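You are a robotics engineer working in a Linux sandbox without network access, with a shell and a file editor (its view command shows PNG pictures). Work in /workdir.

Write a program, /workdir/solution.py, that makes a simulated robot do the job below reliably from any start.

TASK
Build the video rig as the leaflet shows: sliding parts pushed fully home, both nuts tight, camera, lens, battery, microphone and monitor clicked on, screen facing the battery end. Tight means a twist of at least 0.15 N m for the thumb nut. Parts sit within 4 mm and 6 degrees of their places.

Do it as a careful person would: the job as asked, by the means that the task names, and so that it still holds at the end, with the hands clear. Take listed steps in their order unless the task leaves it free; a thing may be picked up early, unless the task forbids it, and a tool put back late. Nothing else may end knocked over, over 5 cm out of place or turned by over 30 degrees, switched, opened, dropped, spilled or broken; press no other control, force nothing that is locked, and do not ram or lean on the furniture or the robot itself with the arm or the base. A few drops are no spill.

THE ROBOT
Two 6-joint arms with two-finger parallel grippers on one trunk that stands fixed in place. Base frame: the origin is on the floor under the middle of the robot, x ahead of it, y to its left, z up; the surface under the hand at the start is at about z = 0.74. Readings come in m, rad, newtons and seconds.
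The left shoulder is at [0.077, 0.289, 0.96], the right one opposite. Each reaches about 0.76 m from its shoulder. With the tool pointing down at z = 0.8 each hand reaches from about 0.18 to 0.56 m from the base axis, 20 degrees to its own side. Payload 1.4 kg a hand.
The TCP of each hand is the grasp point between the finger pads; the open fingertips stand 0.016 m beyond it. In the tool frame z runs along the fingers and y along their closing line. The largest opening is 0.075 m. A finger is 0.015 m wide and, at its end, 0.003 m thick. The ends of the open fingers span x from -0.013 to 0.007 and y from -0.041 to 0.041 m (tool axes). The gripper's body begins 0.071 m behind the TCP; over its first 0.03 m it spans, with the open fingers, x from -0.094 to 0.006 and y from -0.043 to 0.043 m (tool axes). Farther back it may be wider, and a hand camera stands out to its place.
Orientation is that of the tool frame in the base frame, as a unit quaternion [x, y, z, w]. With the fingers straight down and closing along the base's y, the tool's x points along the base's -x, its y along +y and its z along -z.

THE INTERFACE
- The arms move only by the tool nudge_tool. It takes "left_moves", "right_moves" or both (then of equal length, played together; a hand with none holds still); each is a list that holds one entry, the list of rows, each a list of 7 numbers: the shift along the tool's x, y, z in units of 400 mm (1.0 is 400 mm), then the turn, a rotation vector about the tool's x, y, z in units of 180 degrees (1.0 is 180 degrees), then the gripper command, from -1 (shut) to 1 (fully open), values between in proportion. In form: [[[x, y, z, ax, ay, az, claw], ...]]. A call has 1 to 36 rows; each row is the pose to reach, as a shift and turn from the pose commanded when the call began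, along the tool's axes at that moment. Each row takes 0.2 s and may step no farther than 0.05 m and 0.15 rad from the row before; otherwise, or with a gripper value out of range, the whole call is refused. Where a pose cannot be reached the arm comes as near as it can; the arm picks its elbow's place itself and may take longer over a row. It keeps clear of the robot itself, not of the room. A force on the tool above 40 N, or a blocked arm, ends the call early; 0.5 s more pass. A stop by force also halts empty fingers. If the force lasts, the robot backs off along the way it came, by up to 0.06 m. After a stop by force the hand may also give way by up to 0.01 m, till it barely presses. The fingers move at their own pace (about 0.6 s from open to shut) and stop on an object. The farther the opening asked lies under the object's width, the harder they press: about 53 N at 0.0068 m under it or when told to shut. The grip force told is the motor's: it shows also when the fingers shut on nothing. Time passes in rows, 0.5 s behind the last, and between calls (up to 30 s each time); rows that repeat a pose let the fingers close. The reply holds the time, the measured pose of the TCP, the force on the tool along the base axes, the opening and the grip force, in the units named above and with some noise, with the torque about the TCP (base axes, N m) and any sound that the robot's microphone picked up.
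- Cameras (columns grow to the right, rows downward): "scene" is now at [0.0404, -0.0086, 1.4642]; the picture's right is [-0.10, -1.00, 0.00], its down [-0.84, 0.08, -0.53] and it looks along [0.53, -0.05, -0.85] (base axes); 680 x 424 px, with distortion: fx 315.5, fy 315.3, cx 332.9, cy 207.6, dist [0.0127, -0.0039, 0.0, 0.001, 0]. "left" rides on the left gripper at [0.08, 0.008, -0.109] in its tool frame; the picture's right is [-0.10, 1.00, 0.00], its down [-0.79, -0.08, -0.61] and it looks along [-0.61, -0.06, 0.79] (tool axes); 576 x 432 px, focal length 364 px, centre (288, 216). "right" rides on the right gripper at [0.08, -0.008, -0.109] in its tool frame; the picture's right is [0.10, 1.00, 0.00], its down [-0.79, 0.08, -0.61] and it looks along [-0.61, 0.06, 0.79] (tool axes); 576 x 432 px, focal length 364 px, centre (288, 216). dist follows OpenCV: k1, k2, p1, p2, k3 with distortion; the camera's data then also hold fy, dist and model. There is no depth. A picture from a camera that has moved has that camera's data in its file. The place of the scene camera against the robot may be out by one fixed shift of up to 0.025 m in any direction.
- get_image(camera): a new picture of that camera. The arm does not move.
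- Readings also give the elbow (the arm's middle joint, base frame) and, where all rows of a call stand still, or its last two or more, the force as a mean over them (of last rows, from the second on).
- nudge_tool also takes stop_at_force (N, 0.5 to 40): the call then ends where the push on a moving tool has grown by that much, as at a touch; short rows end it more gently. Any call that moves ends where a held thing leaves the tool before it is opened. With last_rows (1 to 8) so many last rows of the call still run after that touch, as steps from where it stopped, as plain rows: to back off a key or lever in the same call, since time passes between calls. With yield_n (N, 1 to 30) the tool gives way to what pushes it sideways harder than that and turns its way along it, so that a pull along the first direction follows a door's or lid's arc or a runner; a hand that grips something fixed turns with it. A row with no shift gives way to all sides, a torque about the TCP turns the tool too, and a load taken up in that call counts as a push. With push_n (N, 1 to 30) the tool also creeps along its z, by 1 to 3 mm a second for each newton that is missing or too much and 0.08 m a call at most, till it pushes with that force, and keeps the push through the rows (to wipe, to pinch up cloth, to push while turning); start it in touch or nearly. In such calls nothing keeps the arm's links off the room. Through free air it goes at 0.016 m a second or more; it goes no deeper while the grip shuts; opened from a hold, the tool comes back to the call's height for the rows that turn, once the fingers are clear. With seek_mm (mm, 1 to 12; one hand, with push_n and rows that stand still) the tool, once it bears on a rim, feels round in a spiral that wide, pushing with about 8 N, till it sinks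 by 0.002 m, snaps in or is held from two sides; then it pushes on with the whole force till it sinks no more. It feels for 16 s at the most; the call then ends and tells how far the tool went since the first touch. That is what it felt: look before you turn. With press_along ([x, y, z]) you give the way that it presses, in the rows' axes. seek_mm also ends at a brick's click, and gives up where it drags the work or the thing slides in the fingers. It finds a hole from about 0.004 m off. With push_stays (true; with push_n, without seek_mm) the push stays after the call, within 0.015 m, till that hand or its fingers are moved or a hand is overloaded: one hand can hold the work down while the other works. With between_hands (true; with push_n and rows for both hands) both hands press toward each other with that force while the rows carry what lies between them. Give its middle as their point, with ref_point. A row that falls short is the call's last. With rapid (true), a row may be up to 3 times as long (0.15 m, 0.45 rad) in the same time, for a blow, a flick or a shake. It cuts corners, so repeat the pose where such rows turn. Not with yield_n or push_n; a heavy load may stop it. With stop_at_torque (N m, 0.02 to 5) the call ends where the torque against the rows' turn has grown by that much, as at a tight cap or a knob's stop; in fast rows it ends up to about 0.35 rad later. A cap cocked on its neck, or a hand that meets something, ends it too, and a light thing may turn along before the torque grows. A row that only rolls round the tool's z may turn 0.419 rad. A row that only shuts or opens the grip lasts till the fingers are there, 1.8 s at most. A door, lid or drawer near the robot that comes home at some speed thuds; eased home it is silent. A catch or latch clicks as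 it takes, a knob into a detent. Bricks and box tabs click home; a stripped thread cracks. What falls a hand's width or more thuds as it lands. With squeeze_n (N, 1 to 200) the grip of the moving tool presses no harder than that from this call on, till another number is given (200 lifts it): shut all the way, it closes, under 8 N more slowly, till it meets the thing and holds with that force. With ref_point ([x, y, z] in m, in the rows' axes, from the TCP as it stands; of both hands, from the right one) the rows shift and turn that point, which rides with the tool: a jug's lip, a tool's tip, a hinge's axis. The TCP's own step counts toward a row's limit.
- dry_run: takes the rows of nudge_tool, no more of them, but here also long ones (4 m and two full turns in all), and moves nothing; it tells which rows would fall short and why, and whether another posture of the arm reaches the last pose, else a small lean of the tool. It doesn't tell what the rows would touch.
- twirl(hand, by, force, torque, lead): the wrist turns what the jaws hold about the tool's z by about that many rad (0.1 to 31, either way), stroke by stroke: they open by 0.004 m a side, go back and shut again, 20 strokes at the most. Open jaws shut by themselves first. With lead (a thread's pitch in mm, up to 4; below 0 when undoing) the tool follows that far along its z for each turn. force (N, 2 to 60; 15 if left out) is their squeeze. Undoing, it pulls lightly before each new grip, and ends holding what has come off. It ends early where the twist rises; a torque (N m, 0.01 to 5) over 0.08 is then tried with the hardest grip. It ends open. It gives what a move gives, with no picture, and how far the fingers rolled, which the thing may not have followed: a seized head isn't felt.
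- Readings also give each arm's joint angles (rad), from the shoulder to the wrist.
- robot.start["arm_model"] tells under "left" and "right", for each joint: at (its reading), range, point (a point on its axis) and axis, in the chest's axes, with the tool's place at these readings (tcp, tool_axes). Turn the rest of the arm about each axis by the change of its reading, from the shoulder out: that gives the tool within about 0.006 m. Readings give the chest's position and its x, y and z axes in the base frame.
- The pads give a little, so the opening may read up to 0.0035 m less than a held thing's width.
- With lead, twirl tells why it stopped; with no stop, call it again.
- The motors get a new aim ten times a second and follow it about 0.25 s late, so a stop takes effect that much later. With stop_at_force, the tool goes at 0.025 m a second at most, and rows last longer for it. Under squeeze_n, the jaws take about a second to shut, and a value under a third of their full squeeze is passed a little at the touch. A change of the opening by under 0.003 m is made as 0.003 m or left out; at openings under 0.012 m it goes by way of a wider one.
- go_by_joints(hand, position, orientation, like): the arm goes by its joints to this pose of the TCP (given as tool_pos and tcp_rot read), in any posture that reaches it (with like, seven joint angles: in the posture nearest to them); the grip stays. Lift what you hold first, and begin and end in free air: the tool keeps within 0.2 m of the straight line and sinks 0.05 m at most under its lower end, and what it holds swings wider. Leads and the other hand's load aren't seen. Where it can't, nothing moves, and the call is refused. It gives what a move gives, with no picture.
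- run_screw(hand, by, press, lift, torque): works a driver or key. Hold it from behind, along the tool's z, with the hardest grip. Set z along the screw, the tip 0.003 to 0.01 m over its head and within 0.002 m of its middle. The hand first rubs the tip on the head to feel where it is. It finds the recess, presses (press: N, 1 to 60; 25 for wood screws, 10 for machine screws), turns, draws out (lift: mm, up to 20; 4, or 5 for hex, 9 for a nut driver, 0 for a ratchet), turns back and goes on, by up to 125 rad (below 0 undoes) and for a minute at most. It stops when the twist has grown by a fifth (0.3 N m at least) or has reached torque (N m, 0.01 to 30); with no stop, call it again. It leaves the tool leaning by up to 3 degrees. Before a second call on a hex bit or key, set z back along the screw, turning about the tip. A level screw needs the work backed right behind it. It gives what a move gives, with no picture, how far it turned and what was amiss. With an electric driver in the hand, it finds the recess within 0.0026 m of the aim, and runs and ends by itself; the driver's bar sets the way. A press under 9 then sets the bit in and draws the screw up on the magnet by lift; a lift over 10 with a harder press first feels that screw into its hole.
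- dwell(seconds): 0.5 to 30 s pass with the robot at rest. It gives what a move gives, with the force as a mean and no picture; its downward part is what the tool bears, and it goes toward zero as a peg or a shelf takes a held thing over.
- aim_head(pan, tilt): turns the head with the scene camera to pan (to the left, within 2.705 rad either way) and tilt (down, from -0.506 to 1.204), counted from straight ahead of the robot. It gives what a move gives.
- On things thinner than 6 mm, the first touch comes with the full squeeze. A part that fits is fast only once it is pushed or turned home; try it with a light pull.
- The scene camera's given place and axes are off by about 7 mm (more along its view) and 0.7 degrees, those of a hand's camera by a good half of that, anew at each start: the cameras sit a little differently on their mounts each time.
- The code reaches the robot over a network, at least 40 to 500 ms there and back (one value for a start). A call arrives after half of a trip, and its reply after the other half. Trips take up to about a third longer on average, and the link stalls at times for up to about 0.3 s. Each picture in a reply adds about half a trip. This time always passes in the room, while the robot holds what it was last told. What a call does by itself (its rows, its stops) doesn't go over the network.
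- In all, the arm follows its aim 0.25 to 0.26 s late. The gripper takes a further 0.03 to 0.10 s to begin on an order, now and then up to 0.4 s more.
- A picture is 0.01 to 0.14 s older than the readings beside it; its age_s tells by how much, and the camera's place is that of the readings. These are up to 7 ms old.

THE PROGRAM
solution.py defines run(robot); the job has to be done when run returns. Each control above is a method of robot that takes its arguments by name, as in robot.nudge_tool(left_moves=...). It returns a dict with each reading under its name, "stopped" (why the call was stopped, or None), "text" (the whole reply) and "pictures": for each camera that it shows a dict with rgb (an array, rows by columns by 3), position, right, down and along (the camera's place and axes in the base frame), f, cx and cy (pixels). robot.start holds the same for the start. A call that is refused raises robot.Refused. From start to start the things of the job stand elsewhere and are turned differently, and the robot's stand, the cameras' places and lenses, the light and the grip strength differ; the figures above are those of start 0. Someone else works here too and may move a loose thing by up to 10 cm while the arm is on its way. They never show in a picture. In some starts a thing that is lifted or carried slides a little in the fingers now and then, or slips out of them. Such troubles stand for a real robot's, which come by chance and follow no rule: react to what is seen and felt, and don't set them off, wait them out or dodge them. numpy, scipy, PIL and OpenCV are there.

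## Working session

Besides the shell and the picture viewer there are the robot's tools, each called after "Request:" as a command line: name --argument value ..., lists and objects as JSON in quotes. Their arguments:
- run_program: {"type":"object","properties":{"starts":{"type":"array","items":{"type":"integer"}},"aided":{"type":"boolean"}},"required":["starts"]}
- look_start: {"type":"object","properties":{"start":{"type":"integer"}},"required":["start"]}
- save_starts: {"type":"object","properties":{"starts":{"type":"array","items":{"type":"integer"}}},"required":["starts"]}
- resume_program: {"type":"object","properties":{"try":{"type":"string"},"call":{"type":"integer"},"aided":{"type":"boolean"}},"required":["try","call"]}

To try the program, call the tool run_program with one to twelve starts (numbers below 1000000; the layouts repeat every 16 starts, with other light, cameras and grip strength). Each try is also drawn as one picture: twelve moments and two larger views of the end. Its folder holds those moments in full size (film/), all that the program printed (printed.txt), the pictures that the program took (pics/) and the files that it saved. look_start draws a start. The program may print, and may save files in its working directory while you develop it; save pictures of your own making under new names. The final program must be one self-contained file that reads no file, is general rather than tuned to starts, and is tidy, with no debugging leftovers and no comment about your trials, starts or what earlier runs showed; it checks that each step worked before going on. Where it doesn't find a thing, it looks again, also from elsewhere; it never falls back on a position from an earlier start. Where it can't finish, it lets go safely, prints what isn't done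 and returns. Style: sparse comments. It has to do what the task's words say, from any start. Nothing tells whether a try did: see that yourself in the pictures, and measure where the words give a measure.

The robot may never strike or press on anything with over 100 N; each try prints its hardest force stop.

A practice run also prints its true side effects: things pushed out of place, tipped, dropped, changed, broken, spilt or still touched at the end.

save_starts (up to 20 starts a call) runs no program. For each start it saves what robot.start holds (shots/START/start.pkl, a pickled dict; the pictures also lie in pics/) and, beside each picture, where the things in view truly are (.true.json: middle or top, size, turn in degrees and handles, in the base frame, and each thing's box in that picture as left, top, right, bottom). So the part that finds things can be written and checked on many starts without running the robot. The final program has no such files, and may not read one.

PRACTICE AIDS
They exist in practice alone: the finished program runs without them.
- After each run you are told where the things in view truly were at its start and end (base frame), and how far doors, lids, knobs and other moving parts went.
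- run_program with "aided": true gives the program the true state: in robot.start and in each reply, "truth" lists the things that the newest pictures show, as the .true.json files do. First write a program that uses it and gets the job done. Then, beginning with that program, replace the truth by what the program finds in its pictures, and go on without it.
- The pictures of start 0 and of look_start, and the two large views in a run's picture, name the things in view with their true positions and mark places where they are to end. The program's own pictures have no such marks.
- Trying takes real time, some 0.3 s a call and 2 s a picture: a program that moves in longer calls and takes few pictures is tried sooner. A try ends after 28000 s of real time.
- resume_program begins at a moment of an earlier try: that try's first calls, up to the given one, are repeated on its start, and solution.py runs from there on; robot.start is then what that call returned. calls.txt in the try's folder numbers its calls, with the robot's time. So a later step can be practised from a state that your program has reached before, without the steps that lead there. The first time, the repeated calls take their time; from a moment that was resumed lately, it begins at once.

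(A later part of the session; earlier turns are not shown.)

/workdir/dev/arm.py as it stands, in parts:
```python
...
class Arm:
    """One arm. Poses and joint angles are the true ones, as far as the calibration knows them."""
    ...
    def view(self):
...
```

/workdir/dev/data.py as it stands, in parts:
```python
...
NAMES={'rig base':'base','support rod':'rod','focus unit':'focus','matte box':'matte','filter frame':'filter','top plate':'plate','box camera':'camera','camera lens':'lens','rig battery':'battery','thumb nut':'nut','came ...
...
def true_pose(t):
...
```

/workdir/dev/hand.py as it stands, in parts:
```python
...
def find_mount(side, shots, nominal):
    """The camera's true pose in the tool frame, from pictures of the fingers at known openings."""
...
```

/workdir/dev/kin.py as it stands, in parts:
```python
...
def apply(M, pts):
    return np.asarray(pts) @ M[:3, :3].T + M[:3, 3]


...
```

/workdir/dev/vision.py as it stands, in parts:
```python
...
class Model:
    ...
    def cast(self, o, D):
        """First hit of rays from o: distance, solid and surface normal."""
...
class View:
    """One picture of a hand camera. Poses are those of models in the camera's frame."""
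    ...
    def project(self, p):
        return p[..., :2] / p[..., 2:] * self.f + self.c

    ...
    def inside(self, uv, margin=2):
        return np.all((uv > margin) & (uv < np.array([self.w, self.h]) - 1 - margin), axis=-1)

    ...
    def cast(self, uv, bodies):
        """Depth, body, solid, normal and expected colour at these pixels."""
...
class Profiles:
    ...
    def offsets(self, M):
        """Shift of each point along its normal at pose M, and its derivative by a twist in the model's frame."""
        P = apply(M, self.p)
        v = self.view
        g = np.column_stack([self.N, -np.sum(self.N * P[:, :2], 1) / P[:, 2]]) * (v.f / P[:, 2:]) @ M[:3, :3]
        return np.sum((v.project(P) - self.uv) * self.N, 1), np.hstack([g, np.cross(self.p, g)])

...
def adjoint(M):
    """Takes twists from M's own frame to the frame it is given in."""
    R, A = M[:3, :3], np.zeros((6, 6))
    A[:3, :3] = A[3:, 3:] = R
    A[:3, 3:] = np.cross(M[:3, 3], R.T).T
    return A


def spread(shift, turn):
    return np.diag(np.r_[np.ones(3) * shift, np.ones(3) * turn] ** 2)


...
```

Request:
run_program --starts '[16,17,18,19,20,21,22,23]' --aided true

```text
start 16: the program ran to its end; ended at 66 s after 41 calls; force stops 0; side effects: none; picture: runs/013_start16/film.png
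truly, at the start (base frame, m): rig base middle [0.541, 0.092, 0.769], turned -150.0 degrees; support rod middle [0.411, 0.327, 0.759], turned 162.0 degrees; support rod middle [0.459, 0.312, 0.759], turned 162.0 degrees; focus unit middle [0.622, 0.274, 0.774], turned -104.0 degrees; matte box middle [0.588, 0.398, 0.794], turned -81.0 degrees; filter frame middle [0.669, 0.473, 0.795], turned -90.0 degrees; top plate middle [0.655, -0.251, 0.749], turned 36.0 degrees; box camera middle [0.356, -0.018, 0.769], turned 102.0 degrees; camera lens middle [0.366, 0.14, 0.77], turned -179.0 degrees; rig battery middle [0.457, -0.438, 0.756], turned 93.0 degrees; thumb nut middle [0.365, -0.353, 0.748], turned -66.0 degrees; thumb nut middle [0.66, -0.045, 0.748], turned -89.0 degrees; camera microphone middle [0.463, -0.151, 0.755], turned -177.0 degrees; camera monitor middle [0.626, -0.456, 0.752], turned 35.0 degrees; lens rest middle [0.367, 0.144, 0.746], turned -88.0 degrees; rod rest middle [0.435, 0.319, 0.749], turned -108.0 degrees
truly, at the end (base frame, m): rig base middle [0.541, 0.092, 0.769], turned -150.0 degrees; support rod middle [0.411, 0.327, 0.759], turned 162.0 degrees; support rod middle [0.459, 0.312, 0.759], turned 162.0 degrees; focus unit middle [0.622, 0.274, 0.774], turned -104.0 degrees; matte box middle [0.588, 0.398, 0.794], turned -81.0 degrees; filter frame middle [0.669, 0.473, 0.795], turned -90.0 degrees; top plate middle [0.655, -0.251, 0.749], turned 36.0 degrees; box camera middle [0.356, -0.018, 0.769], turned 102.0 degrees; camera lens middle [0.366, 0.14, 0.77], turned -179.0 degrees; rig battery middle [0.457, -0.438, 0.756], turned 93.0 degrees; thumb nut middle [0.365, -0.353, 0.748], turned -66.0 degrees; thumb nut middle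 [0.66, -0.045, 0.748], turned -89.0 degrees; camera microphone middle [0.463, -0.151, 0.755], turned -177.0 degrees; camera monitor middle [0.626, -0.456, 0.752], turned 35.0 degrees; rod rest middle [0.435, 0.319, 0.749], turned -108.0 degrees

start 17: the program ran to its end; ended at 77 s after 41 calls; force stops 0; side effects: none; picture: runs/013_start17/film.png
truly, at the start (base frame, m): rig base middle [0.358, -0.113, 0.769], turned 98.0 degrees; support rod middle [0.189, 0.262, 0.759], turned -179.0 degrees; support rod middle [0.239, 0.262, 0.759], turned -179.0 degrees; focus unit middle [0.394, 0.102, 0.774], turned -24.0 degrees; matte box middle [0.499, 0.137, 0.794], turned -26.0 degrees; filter frame middle [0.399, 0.359, 0.795], turned -96.0 degrees; top plate middle [0.514, -0.177, 0.749], turned -121.0 degrees; box camera middle [0.349, -0.407, 0.769], turned 2.0 degrees; camera lens middle [0.231, 0.055, 0.77], turned 168.0 degrees; rig battery middle [0.479, -0.363, 0.756], turned 160.0 degrees; thumb nut middle [0.418, 0.273, 0.748], turned 108.0 degrees; thumb nut middle [0.192, -0.419, 0.748], turned 37.0 degrees; camera microphone middle [0.608, -0.469, 0.755], turned -30.0 degrees; camera monitor middle [0.291, -0.282, 0.752], turned 163.0 degrees; filter rest middle [0.399, 0.359, 0.755], turned -96.0 degrees; rod rest middle [0.214, 0.262, 0.749], turned -89.0 degrees
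truly, at the end (base frame, m): rig base middle [0.358, -0.113, 0.769], turned 98.0 degrees; support rod middle [0.189, 0.262, 0.759], turned -179.0 degrees; support rod middle [0.239, 0.262, 0.759], turned -179.0 degrees; focus unit middle [0.394, 0.102, 0.774], turned -24.0 degrees; matte box middle [0.499, 0.137, 0.794], turned -26.0 degrees; filter frame middle [0.399, 0.359, 0.795], turned -96.0 degrees; top plate middle [0.514, -0.177, 0.749], turned -121.0 degrees; box camera middle [0.349, -0.407, 0.769], turned 2.0 degrees; camera lens middle [0.231, 0.055, 0.77], turned 168.0 degrees; rig battery middle [0.479, -0.363, 0.756], turned 160.0 degrees; thumb nut middle [0.418, 0.273, 0.748], turned 108.0 degrees; thumb nut middle [0.192, -0.419, 0.748], turned 37.0 degrees; camera microphone middle [0.608, -0.469, 0.755], turned -30.0 degrees; camera monitor middle [0.291, -0.282, 0.752], turned 163.0 degrees; filter rest middle [0.399, 0.359, 0.755], turned -96.0 degrees; rod rest middle [0.214, 0.262, 0.749], turned -89.0 degrees

start 18: the program ran to its end; ended at 65 s after 41 calls; force stops 0; side effects: none; picture: runs/013_start18/film.png
truly, at the start (base frame, m): rig base middle [0.49, 0.093, 0.769], turned -130.0 degrees; support rod middle [0.275, 0.323, 0.759], turned -155.0 degrees; support rod middle [0.32, 0.344, 0.759], turned -155.0 degrees; focus unit middle [0.449, 0.269, 0.774], turned -91.0 degrees; matte box middle [0.595, 0.301, 0.794], turned 150.0 degrees; filter frame middle [0.44, 0.43, 0.795], turned -118.0 degrees; top plate middle [0.676, -0.383, 0.749], turned 118.0 degrees; box camera middle [0.402, -0.247, 0.769], turned -26.0 degrees; camera lens middle [0.29, -0.008, 0.77], turned -172.0 degrees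; rig battery middle [0.271, -0.273, 0.756], turned -86.0 degrees; camera microphone middle [0.319, -0.437, 0.755], turned 170.0 degrees; camera monitor middle [0.377, -0.124, 0.752], turned 9.0 degrees; rod rest middle [0.298, 0.334, 0.749], turned -65.0 degrees; filter rest middle [0.44, 0.43, 0.755], turned -118.0 degrees; lens rest middle [0.291, -0.004, 0.746], turned -82.0 degrees
truly, at the end (base frame, m): rig base middle [0.49, 0.093, 0.769], turned -130.0 degrees; support rod middle [0.275, 0.323, 0.759], turned -155.0 degrees; support rod middle [0.32, 0.344, 0.759], turned -155.0 degrees; focus unit middle [0.449, 0.269, 0.774], turned -91.0 degrees; matte box middle [0.595, 0.301, 0.794], turned 150.0 degrees; filter frame middle [0.44, 0.43, 0.795], turned -118.0 degrees; top plate middle [0.676, -0.383, 0.749], turned 118.0 degrees; box camera middle [0.402, -0.247, 0.769], turned -26.0 degrees; camera lens middle [0.29, -0.008, 0.77], turned -172.0 degrees; rig battery middle [0.271, -0.273, 0.756], turned -86.0 degrees; camera microphone middle [0.319, -0.437, 0.755], turned 170.0 degrees; camera monitor middle [0.377, -0.124, 0.752], turned 9.0 degrees; rod rest middle [0.298, 0.334, 0.749], turned -65.0 degrees; filter rest middle [0.44, 0.43, 0.755], turned -118.0 degrees

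start 19: the program ran to its end; ended at 81 s after 41 calls; force stops 0; side effects: none; picture: runs/013_start19/film.png
truly, at the start (base frame, m): rig base middle [0.435, 0.081, 0.769], turned 74.0 degrees; support rod middle [0.335, 0.45, 0.759], turned 150.0 degrees; support rod middle [0.378, 0.426, 0.759], turned 150.0 degrees; focus unit middle [0.583, 0.056, 0.774], turned 172.0 degrees; matte box middle [0.569, 0.339, 0.794], turned -78.0 degrees; filter frame middle [0.505, 0.494, 0.795], turned -60.0 degrees; top plate middle [0.4, -0.187, 0.749], turned -93.0 degrees; box camera middle [0.283, -0.02, 0.769], turned 174.0 degrees; camera lens middle [0.267, 0.161, 0.77], turned -168.0 degrees; rig battery middle [0.272, -0.252, 0.756], turned -134.0 degrees; thumb nut middle [0.607, 0.229, 0.748], turned 142.0 degrees; thumb nut middle [0.458, 0.254, 0.748], turned 97.0 degrees; camera microphone middle [0.658, -0.128, 0.755], turned -3.0 degrees; camera monitor middle [0.521, -0.258, 0.752], turned 139.0 degrees; rod rest middle [0.356, 0.438, 0.749], turned -120.0 degrees; filter rest middle [0.505, 0.494, 0.755], turned -60.0 degrees
truly, at the end (base frame, m): rig base middle [0.435, 0.081, 0.769], turned 74.0 degrees; support rod middle [0.335, 0.45, 0.759], turned 150.0 degrees; support rod middle [0.378, 0.426, 0.759], turned 150.0 degrees; focus unit middle [0.583, 0.056, 0.774], turned 172.0 degrees; matte box middle [0.569, 0.339, 0.794], turned -78.0 degrees; filter frame middle [0.505, 0.494, 0.795], turned -60.0 degrees; top plate middle [0.4, -0.187, 0.749], turned -93.0 degrees; box camera middle [0.283, -0.02, 0.769], turned 174.0 degrees; camera lens middle [0.267, 0.161, 0.77], turned -168.0 degrees; rig battery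 middle [0.272, -0.252, 0.756], turned -134.0 degrees; camera microphone middle [0.658, -0.128, 0.755], turned -3.0 degrees; camera monitor middle [0.521, -0.258, 0.752], turned 139.0 degrees; rod rest middle [0.356, 0.438, 0.749], turned -120.0 degrees; filter rest middle [0.505, 0.494, 0.755], turned -60.0 degrees; lens rest middle [0.268, 0.165, 0.746], turned -78.0 degrees

start 20: the program ran to its end; ended at 64 s after 41 calls; force stops 0; side effects: none; picture: runs/013_start20/film.png
truly, at the start (base frame, m): rig base middle [0.379, 0.08, 0.769], turned -85.0 degrees; support rod middle [0.238, 0.434, 0.759], turned 155.0 degrees; support rod middle [0.284, 0.413, 0.759], turned 155.0 degrees; focus unit middle [0.463, 0.334, 0.774], turned 43.0 degrees; matte box middle [0.241, 0.656, 0.794], turned -69.0 degrees; filter frame middle [0.507, 0.586, 0.795], turned -81.0 degrees; top plate middle [0.557, -0.323, 0.749], turned 98.0 degrees; box camera middle [0.292, -0.359, 0.769], turned -19.0 degrees; camera lens middle [0.236, 0.152, 0.77], turned 151.0 degrees; rig battery middle [0.409, -0.087, 0.756], turned 19.0 degrees; thumb nut middle [0.271, -0.077, 0.748], turned 29.0 degrees; thumb nut middle [0.23, 0.034, 0.748], turned -156.0 degrees; camera microphone middle [0.284, -0.245, 0.755], turned 0.0 degrees; camera monitor middle [0.644, -0.128, 0.752], turned -172.0 degrees; lens rest middle [0.24, 0.155, 0.746], turned -119.0 degrees; rod rest middle [0.261, 0.424, 0.749], turned -115.0 degrees
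truly, at the end (base frame, m): rig base middle [0.379, 0.08, 0.769], turned -85.0 degrees; support rod middle [0.238, 0.434, 0.759], turned 155.0 degrees; support rod middle [0.284, 0.413, 0.759], turned 155.0 degrees; focus unit middle [0.463, 0.334, 0.774], turned 43.0 degrees; matte box middle [0.241, 0.656, 0.794], turned -69.0 degrees; filter frame middle [0.507, 0.586, 0.795], turned -81.0 degrees; top plate middle [0.557, -0.323, 0.749], turned 98.0 degrees; box camera middle [0.292, -0.359, 0.769], turned -19.0 degrees; camera lens middle [0.236, 0.152, 0.77], turned 151.0 degrees; rig battery middle [0.409, -0.087, 0.756], turned 19.0 degrees; thumb nut middle [0.271, -0.077, 0.748], turned 29.0 degrees; thumb nut middle [0.23, 0.034, 0.748], turned -156.0 degrees; camera microphone middle [0.284, -0.245, 0.755], turned 0.0 degrees; camera monitor middle [0.644, -0.128, 0.752], turned -172.0 degrees; rod rest middle [0.261, 0.424, 0.749], turned -115.0 degrees; filter rest middle [0.507, 0.586, 0.755], turned -81.0 degrees

start 21: the program ran to its end; ended at 67 s after 41 calls; force stops 0; side effects: none; picture: runs/013_start21/film.png
truly, at the start (base frame, m): rig base middle [0.452, -0.047, 0.769], turned -98.0 degrees; support rod middle [0.33, 0.286, 0.759], turned -175.0 degrees; support rod middle [0.38, 0.29, 0.759], turned -175.0 degrees; focus unit middle [0.614, -0.04, 0.774], turned -49.0 degrees; matte box middle [0.517, 0.169, 0.794], turned 141.0 degrees; filter frame middle [0.427, 0.459, 0.795], turned -101.0 degrees; top plate middle [0.478, -0.315, 0.749], turned 59.0 degrees; box camera middle [0.332, -0.302, 0.769], turned 97.0 degrees; camera lens middle [0.354, 0.11, 0.77], turned 175.0 degrees; rig battery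 middle [0.398, -0.456, 0.756], turned 158.0 degrees; thumb nut middle [0.608, 0.058, 0.748], turned 12.0 degrees; thumb nut middle [0.321, -0.442, 0.748], turned 114.0 degrees; camera microphone middle [0.638, -0.281, 0.755], turned -120.0 degrees; camera monitor middle [0.553, -0.49, 0.752], turned 40.0 degrees; rod rest middle [0.355, 0.288, 0.749], turned -85.0 degrees; filter rest middle [0.427, 0.459, 0.755], turned -101.0 degrees
truly, at the end (base frame, m): rig base middle [0.452, -0.047, 0.769], turned -98.0 degrees; support rod middle [0.33, 0.286, 0.759], turned -175.0 degrees; support rod middle [0.38, 0.29, 0.759], turned -175.0 degrees; focus unit middle [0.614, -0.04, 0.774], turned -49.0 degrees; matte box middle [0.517, 0.169, 0.794], turned 141.0 degrees; filter frame middle [0.427, 0.459, 0.795], turned -101.0 degrees; top plate middle [0.478, -0.315, 0.749], turned 59.0 degrees; box camera middle [0.332, -0.302, 0.769], turned 97.0 degrees; camera lens middle [0.354, 0.11, 0.77], turned 175.0 degrees; rig battery middle [0.398, -0.456, 0.756], turned 158.0 degrees; thumb nut middle [0.608, 0.058, 0.748], turned 12.0 degrees; thumb nut middle [0.321, -0.442, 0.748], turned 114.0 degrees; camera microphone middle [0.638, -0.281, 0.755], turned -120.0 degrees; camera monitor middle [0.553, -0.49, 0.752], turned 40.0 degrees; filter rest middle [0.427, 0.459, 0.755], turned -101.0 degrees; rod rest middle [0.355, 0.288, 0.749], turned -85.0 degrees

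start 22: the program ran to its end; ended at 72 s after 41 calls; force stops 0; side effects: none; picture: runs/013_start22/film.png
truly, at the start (base frame, m): rig base middle [0.377, 0.14, 0.769], turned 98.0 degrees; support rod middle [0.223, 0.465, 0.759], turned 160.0 degrees; support rod middle [0.27, 0.448, 0.759], turned 160.0 degrees; focus unit middle [0.523, 0.233, 0.774], turned 2.0 degrees; matte box middle [0.475, 0.621, 0.794], turned 55.0 degrees; filter frame middle [0.41, 0.38, 0.795], turned -115.0 degrees; top plate middle [0.339, -0.379, 0.749], turned 67.0 degrees; box camera middle [0.404, -0.166, 0.769], turned 154.0 degrees; camera lens middle [0.219, 0.195, 0.77], turned 160.0 degrees; rig battery middle [0.422, -0.024, 0.756], turned -48.0 degrees; thumb nut middle [0.255, -0.031, 0.748], turned 100.0 degrees; camera microphone middle [0.534, -0.282, 0.755], turned 99.0 degrees; camera monitor middle [0.233, -0.281, 0.752], turned 25.0 degrees; rod rest middle [0.247, 0.457, 0.749], turned -110.0 degrees; filter rest middle [0.41, 0.38, 0.755], turned -115.0 degrees; lens rest middle [0.222, 0.199, 0.746], turned -109.0 degrees
truly, at the end (base frame, m): rig base middle [0.377, 0.14, 0.769], turned 98.0 degrees; support rod middle [0.223, 0.465, 0.759], turned 160.0 degrees; support rod middle [0.27, 0.448, 0.759], turned 160.0 degrees; focus unit middle [0.523, 0.233, 0.774], turned 2.0 degrees; matte box middle [0.475, 0.621, 0.794], turned 55.0 degrees; filter frame middle [0.41, 0.38, 0.795], turned -115.0 degrees; top plate middle [0.339, -0.379, 0.749], turned 67.0 degrees; box camera middle [0.404, -0.166, 0.769], turned 154.0 degrees; rig battery middle [0.422, -0.024, 0.756], turned -48.0 degrees; camera microphone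 middle [0.534, -0.282, 0.755], turned 99.0 degrees; camera monitor middle [0.233, -0.281, 0.752], turned 25.0 degrees; rod rest middle [0.247, 0.457, 0.749], turned -110.0 degrees; filter rest middle [0.41, 0.38, 0.755], turned -115.0 degrees

start 23: the program ran to its end; ended at 65 s after 41 calls; force stops 0; side effects: none; picture: runs/013_start23/film.png
truly, at the start (base frame, m): rig base middle [0.388, -0.017, 0.769], turned 18.0 degrees; support rod middle [0.328, 0.334, 0.759], turned -172.0 degrees; support rod middle [0.377, 0.341, 0.759], turned -172.0 degrees; focus unit middle [0.662, 0.322, 0.774], turned -146.0 degrees; matte box middle [0.526, 0.291, 0.794], turned -15.0 degrees; filter frame middle [0.516, 0.465, 0.795], turned -60.0 degrees; top plate middle [0.545, -0.201, 0.749], turned -19.0 degrees; box camera middle [0.38, -0.215, 0.769], turned 171.0 degrees; camera lens middle [0.409, 0.153, 0.77], turned -160.0 degrees; rig battery middle [0.438, -0.337, 0.756], turned -171.0 degrees; thumb nut middle [0.611, -0.091, 0.748], turned 102.0 degrees; thumb nut middle [0.527, 0.147, 0.748], turned -92.0 degrees; camera microphone middle [0.623, 0.027, 0.755], turned 108.0 degrees; camera monitor middle [0.541, -0.417, 0.752], turned -116.0 degrees; rod rest middle [0.353, 0.338, 0.749], turned -82.0 degrees; filter rest middle [0.516, 0.465, 0.755], turned -60.0 degrees
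truly, at the end (base frame, m): rig base middle [0.388, -0.017, 0.769], turned 18.0 degrees; support rod middle [0.328, 0.334, 0.759], turned -172.0 degrees; support rod middle [0.377, 0.341, 0.759], turned -172.0 degrees; focus unit middle [0.662, 0.322, 0.774], turned -146.0 degrees; matte box middle [0.526, 0.291, 0.794], turned -15.0 degrees; filter frame middle [0.516, 0.465, 0.795], turned -60.0 degrees; top plate middle [0.545, -0.201, 0.749], turned -19.0 degrees; box camera middle [0.38, -0.215, 0.769], turned 171.0 degrees; camera lens middle [0.409, 0.153, 0.77], turned -160.0 degrees; rig battery middle [0.438, -0.337, 0.756], turned -171.0 degrees; camera microphone middle [0.623, 0.027, 0.755], turned 108.0 degrees; camera monitor middle [0.541, -0.417, 0.752], turned -116.0 degrees; rod rest middle [0.353, 0.338, 0.749], turned -82.0 degrees; filter rest middle [0.516, 0.465, 0.755], turned -60.0 degrees
```

```bash
cd /workdir
python3 - <<'E'
import pickle,cv2,numpy as np
ims=[]
for s,ks in ((16,(1,3,10,12)),(17,(0,4,9,13)),(19,(1,2,7,16)),(22,(0,5,11,14))):
    st,log=pickle.load(open(f'/workdir/runs/013_start{s}/log.pkl','rb'))
    for k in ks:
        im=cv2.resize(log[k]['pic']['rgb'][::-1,::-1,::-1],(480,360),interpolation=cv2.INTER_AREA); cv2.putText(im,f'{s}:{k}',(3,14),0,0.5,(0,0,255)); ims.append(im)
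cv2.imwrite('/workdir/tmp/m.png',np.vstack([np.hstack(ims[i:i+4]) for i in range(0,16,4)]))
E
```

```text
(no output)
```

View /workdir/tmp/m.png

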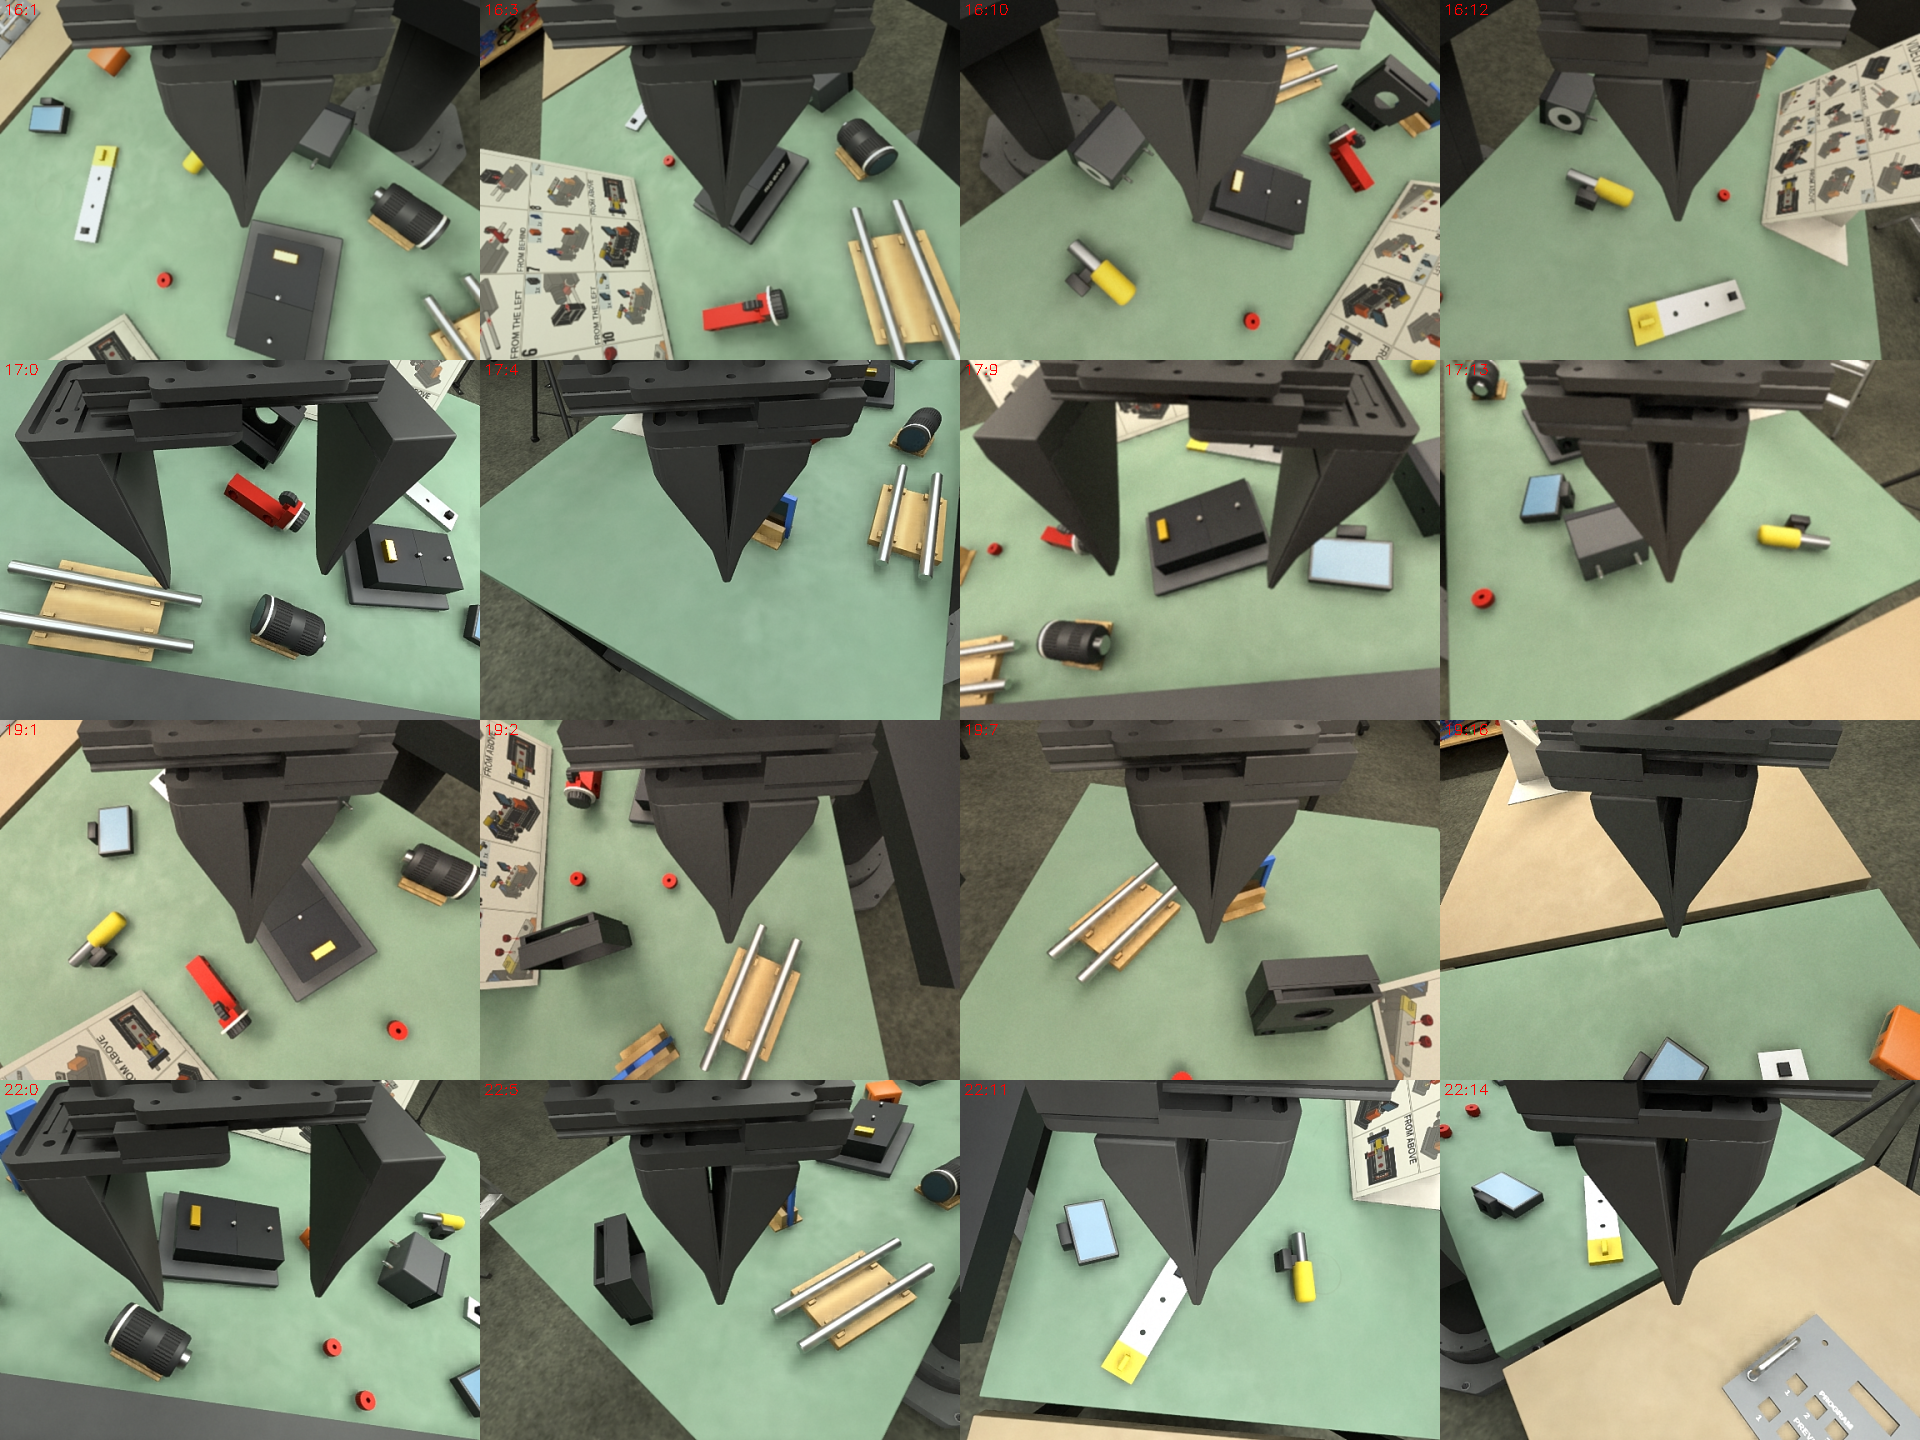

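```bash
cd /workdir && export OMP_NUM_THREADS=1 && cat > dev/sdata.py <<'E'
import sys; sys.path.insert(0,'/workdir/dev')
from arm import *
from data import NAMES,true_pose,draw,sheet
import pickle,glob,time
class Fake:
    def __init__(s,start): s.start=start
def survey(s):
    st,log=pickle.load(open(glob.glob(f'/workdir/runs/01[34]_start{s}/log.pkl')[0],'rb'))
    A={side:Arm(Fake(st),side) for side in SIDE}; V=[]
    for side,a in A.items():
        L=[l for l in log if l['side']==side]
        a.mount=find_mount(side,[(View(st['pictures'][side]),0.075)]+[(View(l['pic']),l['width']) for l in L[:2]],a.mount)
        for l in L[:-1]:
            a.read,a.width=l['read'],l['width']; a.robot.get_image=lambda camera,l=l:{'pictures':{camera:l['pic']}}
            V.append(a.view())
    T={}
    for l in log:
        for t in l['truth']:
            if t['name'] in NAMES: T[t['name'],tuple(np.round(t['centre'],2))]=t
    return A,V,[true_pose(t) for t in T.values()]
E
cat > dev/colstat.py <<'E'
from sdata import *
from geom import prior_cov
np.set_printoptions(precision=2,suppress=True,linewidth=170)
S={}
for s in range(16,24):
    A,V,T=survey(s)
    for v in V:
        C=inv(v.pose); B=[]
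        for n,M in T:
            P=apply(C@M,MODELS[n].centre)
            if n in('rod','lens rest') or P[2]<0.05 or P[2]>0.65 or not v.inside(v.project(P),20): continue
            Aj=adjoint(inv(C@M)); f=Fit(v,MODELS[n],C@M,Aj@spread(0.01,0.04)@Aj.T,[])
            if f.n>40 and f.score>0.55: B.append((n,f.M))
        uv=np.stack(np.meshgrid(np.arange(576),np.arange(432)),-1).reshape(-1,2).astype(float)
        if not B: continue
        d,b,so,no,pa,co=v.cast(uv,[(MODELS[n],M) for n,M in B])
        lab=(pa+100*(b+1)).reshape(432,576).astype(np.float32); k=np.ones((3,3),np.uint8)
        ok=((cv2.erode(lab,k)==cv2.dilate(lab,k))&(v.blocked>1)).ravel()
        c=np.log(v.soft.reshape(-1,3)/v.gain+8); F=np.c_[c[:,1],c[:,0]-c[:,1],c[:,2]-c[:,1]]
        for i,(n,M) in enumerate(B):
            for p in np.unique(pa[b==i]): S.setdefault((n,PAINT[p]),[]).append(F[ok&(b==i)&(pa==p)])
        ring=(cv2.dilate(lab,np.ones((11,11),np.uint8))>0).ravel()&ok&(b<0); S.setdefault(('','ring'),[]).append(F[ring])
    print(s,np.mean([v.gain for v in V],0),np.std([v.gain for v in V],0))
for k in sorted(S,key=lambda k:k[1]):
    F=np.vstack(S[k])
    if len(F)>200: print(str(k).ljust(26),str(len(F)).ljust(7),*np.percentile(F,[10,50,90],axis=0).T)
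pickle.dump({k:np.vstack(S[k]) for k in S},open('tmp/col.pkl','wb'))
E
cd dev && cp ../tmp/m.png /tmp/x.png && cd .. && time PYTHONPATH=dev python3 dev/colstat.py
```

```text
Traceback (most recent call last):
  File "/workdir/dev/colstat.py", line 1, in <module>
    from sdata import *
  File "/workdir/dev/sdata.py", line 2, in <module>
    from arm import *
  File "/workdir/dev/arm.py", line 1, in <module>
    from space import *
  File "/workdir/dev/space.py", line 2, in <module>
    from hand import *
  File "/workdir/dev/hand.py", line 2, in <module>
    import cv2
ModuleNotFoundError: No module named 'cv2'

real	0m0.234s
user	0m0.120s
sys	0m0.056s
```

```bash
cd /workdir && export OMP_NUM_THREADS=1 && time python3 dev/colstat.py
```

```text
16 [1.   0.96 0.95] [0.05 0.04 0.05]
17 [1.04 0.99 1.  ] [0.09 0.06 0.05]
18 [1.   0.94 0.94] [0.06 0.06 0.08]
19 [1.02 0.95 0.94] [0.06 0.06 0.06]
20 [0.86 0.81 0.81] [0.07 0.06 0.06]
21 [0.89 0.88 0.9 ] [0.06 0.03 0.03]
22 [1.04 1.02 1.05] [0.06 0.05 0.07]
23 [0.89 0.78 0.73] [0.03 0.02 0.02]
('base', 'black')          216600  [3.46 4.29 4.44] [-0.11 -0.05 -0.03] [-0.12 -0.04 -0.01]
('camera', 'black')        48191   [3.48 3.98 4.44] [-0.25 -0.15 -0.04] [-0.24 -0.16 -0.01]
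('lens', 'black')          78376   [3.76 4.22 4.59] [-0.08 -0.04 -0.01] [-0.14 -0.07 -0.05]
('focus', 'black')         14324   [3.77 4.24 4.67] [-0.14 -0.04  0.11] [-0.2  -0.09 -0.06]
('matte', 'black')         21373   [2.76 3.68 4.29] [-0.22 -0.05  0.  ] [-0.24 -0.08 -0.05]
('plate', 'black')         2142    [3.91 4.29 4.65] [-0.07 -0.04 -0.01] [-0.1  -0.05 -0.01]
('battery', 'black')       1422    [3.7  3.91 4.23] [-0.19 -0.11  0.2 ] [-0.43 -0.25 -0.21]
('filter', 'blue')         13466   [4.42 4.8  5.09] [-0.57 -0.43 -0.32] [0.34 0.44 0.52]
('base', 'brass')          5485    [3.9  5.36 5.61] [-0.05  0.06  0.21] [-1.39 -0.89 -0.32]
('base', 'dark')           110902  [4.28 4.66 4.83] [-0.11 -0.05 -0.03] [-0.11 -0.05 -0.03]
('mic', 'dark')            9389    [3.79 4.48 4.76] [-0.15 -0.04 -0.02] [-0.23 -0.08 -0.05]
('matte', 'dark')          108411  [3.89 4.57 4.79] [-0.15 -0.04 -0.02] [-0.18 -0.07 -0.04]
('monitor', 'dark')        29890   [3.65 4.29 4.79] [-0.18 -0.09 -0.03] [-0.21 -0.1  -0.04]
('focus', 'dark red')      784     [2.29 2.83 3.6 ] [1.21 1.47 1.71] [-0.37 -0.27 -0.11]
('lens', 'glass')          4512    [3.9  4.05 4.5 ] [-0.34 -0.3  -0.25] [-0.14 -0.02  0.03]
('camera', 'grey')         165103  [4.07 4.78 4.94] [-0.13 -0.05 -0.03] [-0.14 -0.04 -0.02]
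('nut', 'hole')            216     [2.16 2.44 3.24] [0.97 1.83 2.04] [-0.36 -0.18 -0.02]
('matte', 'hole')          13634   [2.91 3.64 4.48] [-0.16 -0.06 -0.  ] [-0.21 -0.12 -0.05]
('base', 'hole')           394     [2.24 2.85 3.56] [-0.12 -0.04  0.04] [-0.15 -0.06  0.  ]
('plate', 'hole')          517     [4.06 4.4  4.68] [-0.14 -0.09 -0.04] [-0.24 -0.12 -0.08]
('monitor', 'hole')        328     [2.68 3.2  3.97] [-0.11 -0.05 -0.01] [-0.16 -0.09 -0.03]
('matte', 'open')          3615    [3.29 4.27 5.2 ] [-0.2  -0.04 -0.02] [-0.2  -0.07 -0.05]
('battery', 'orange')      76724   [4.59 5.11 5.2 ] [0.27 0.47 0.59] [-0.89 -0.57 -0.41]
('nut', 'red')             10746   [3.45 4.23 4.45] [0.88 1.16 1.31] [-0.42 -0.26 -0.21]
('focus', 'red')           46059   [3.4  4.19 4.45] [0.87 1.19 1.35] [-0.43 -0.29 -0.21]
('', 'ring')               507248  [4.77 5.11 5.28] [-0.21 -0.2  -0.15] [-0.22 -0.2  -0.18]
('monitor', 'screen')      57520   [5.2  5.29 5.46] [-0.34 -0.27 -0.17] [0.05 0.1  0.13]
('base', 'steel')          593     [3.55 5.08 5.5 ] [-0.06 -0.04 -0.02] [-0.09 -0.05 -0.02]
('camera', 'steel')        5216    [4.68 5.09 5.2 ] [-0.11 -0.08 -0.06] [-0.14 -0.11 -0.09]
('lens', 'steel')          3396    [4.17 4.79 5.4 ] [-0.24 -0.12 -0.04] [-0.24 -0.16 -0.04]
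('mic', 'steel')           9309    [4.45 5.04 5.48] [-0.13 -0.06 -0.04] [-0.16 -0.05 -0.02]
('filter', 'tint')         7003    [3.88 4.3  4.53] [-0.28  0.16  0.23] [-0.6  -0.39  0.1 ]
('lens', 'white')          795     [5.34 5.54 5.67] [-0.08 -0.05 -0.03] [-0.11 -0.05 -0.01]
('focus', 'white')         2485    [4.74 5.24 5.62] [-0.07 -0.04  0.01] [-0.16 -0.11 -0.03]
('plate', 'white')         98922   [5.36 5.57 5.76] [-0.09 -0.04 -0.03] [-0.07 -0.03  0.  ]
('rod rest', 'wood')       288061  [4.84 5.26 5.47] [-0.04  0.11  0.15] [-0.44 -0.36 -0.04]
('filter rest', 'wood')    50056   [4.31 5.01 5.19] [0.03 0.15 0.19] [-0.57 -0.42 -0.13]
('mic', 'yellow')          21256   [5.11 5.47 5.54] [-0.04  0.06  0.09] [-1.38 -1.21 -0.85]
('plate', 'yellow')        29497   [5.26 5.52 5.59] [-0.03  0.04  0.08] [-1.26 -1.   -0.78]
real	0m53.501s
user	0m48.421s
sys	0m2.880s
```

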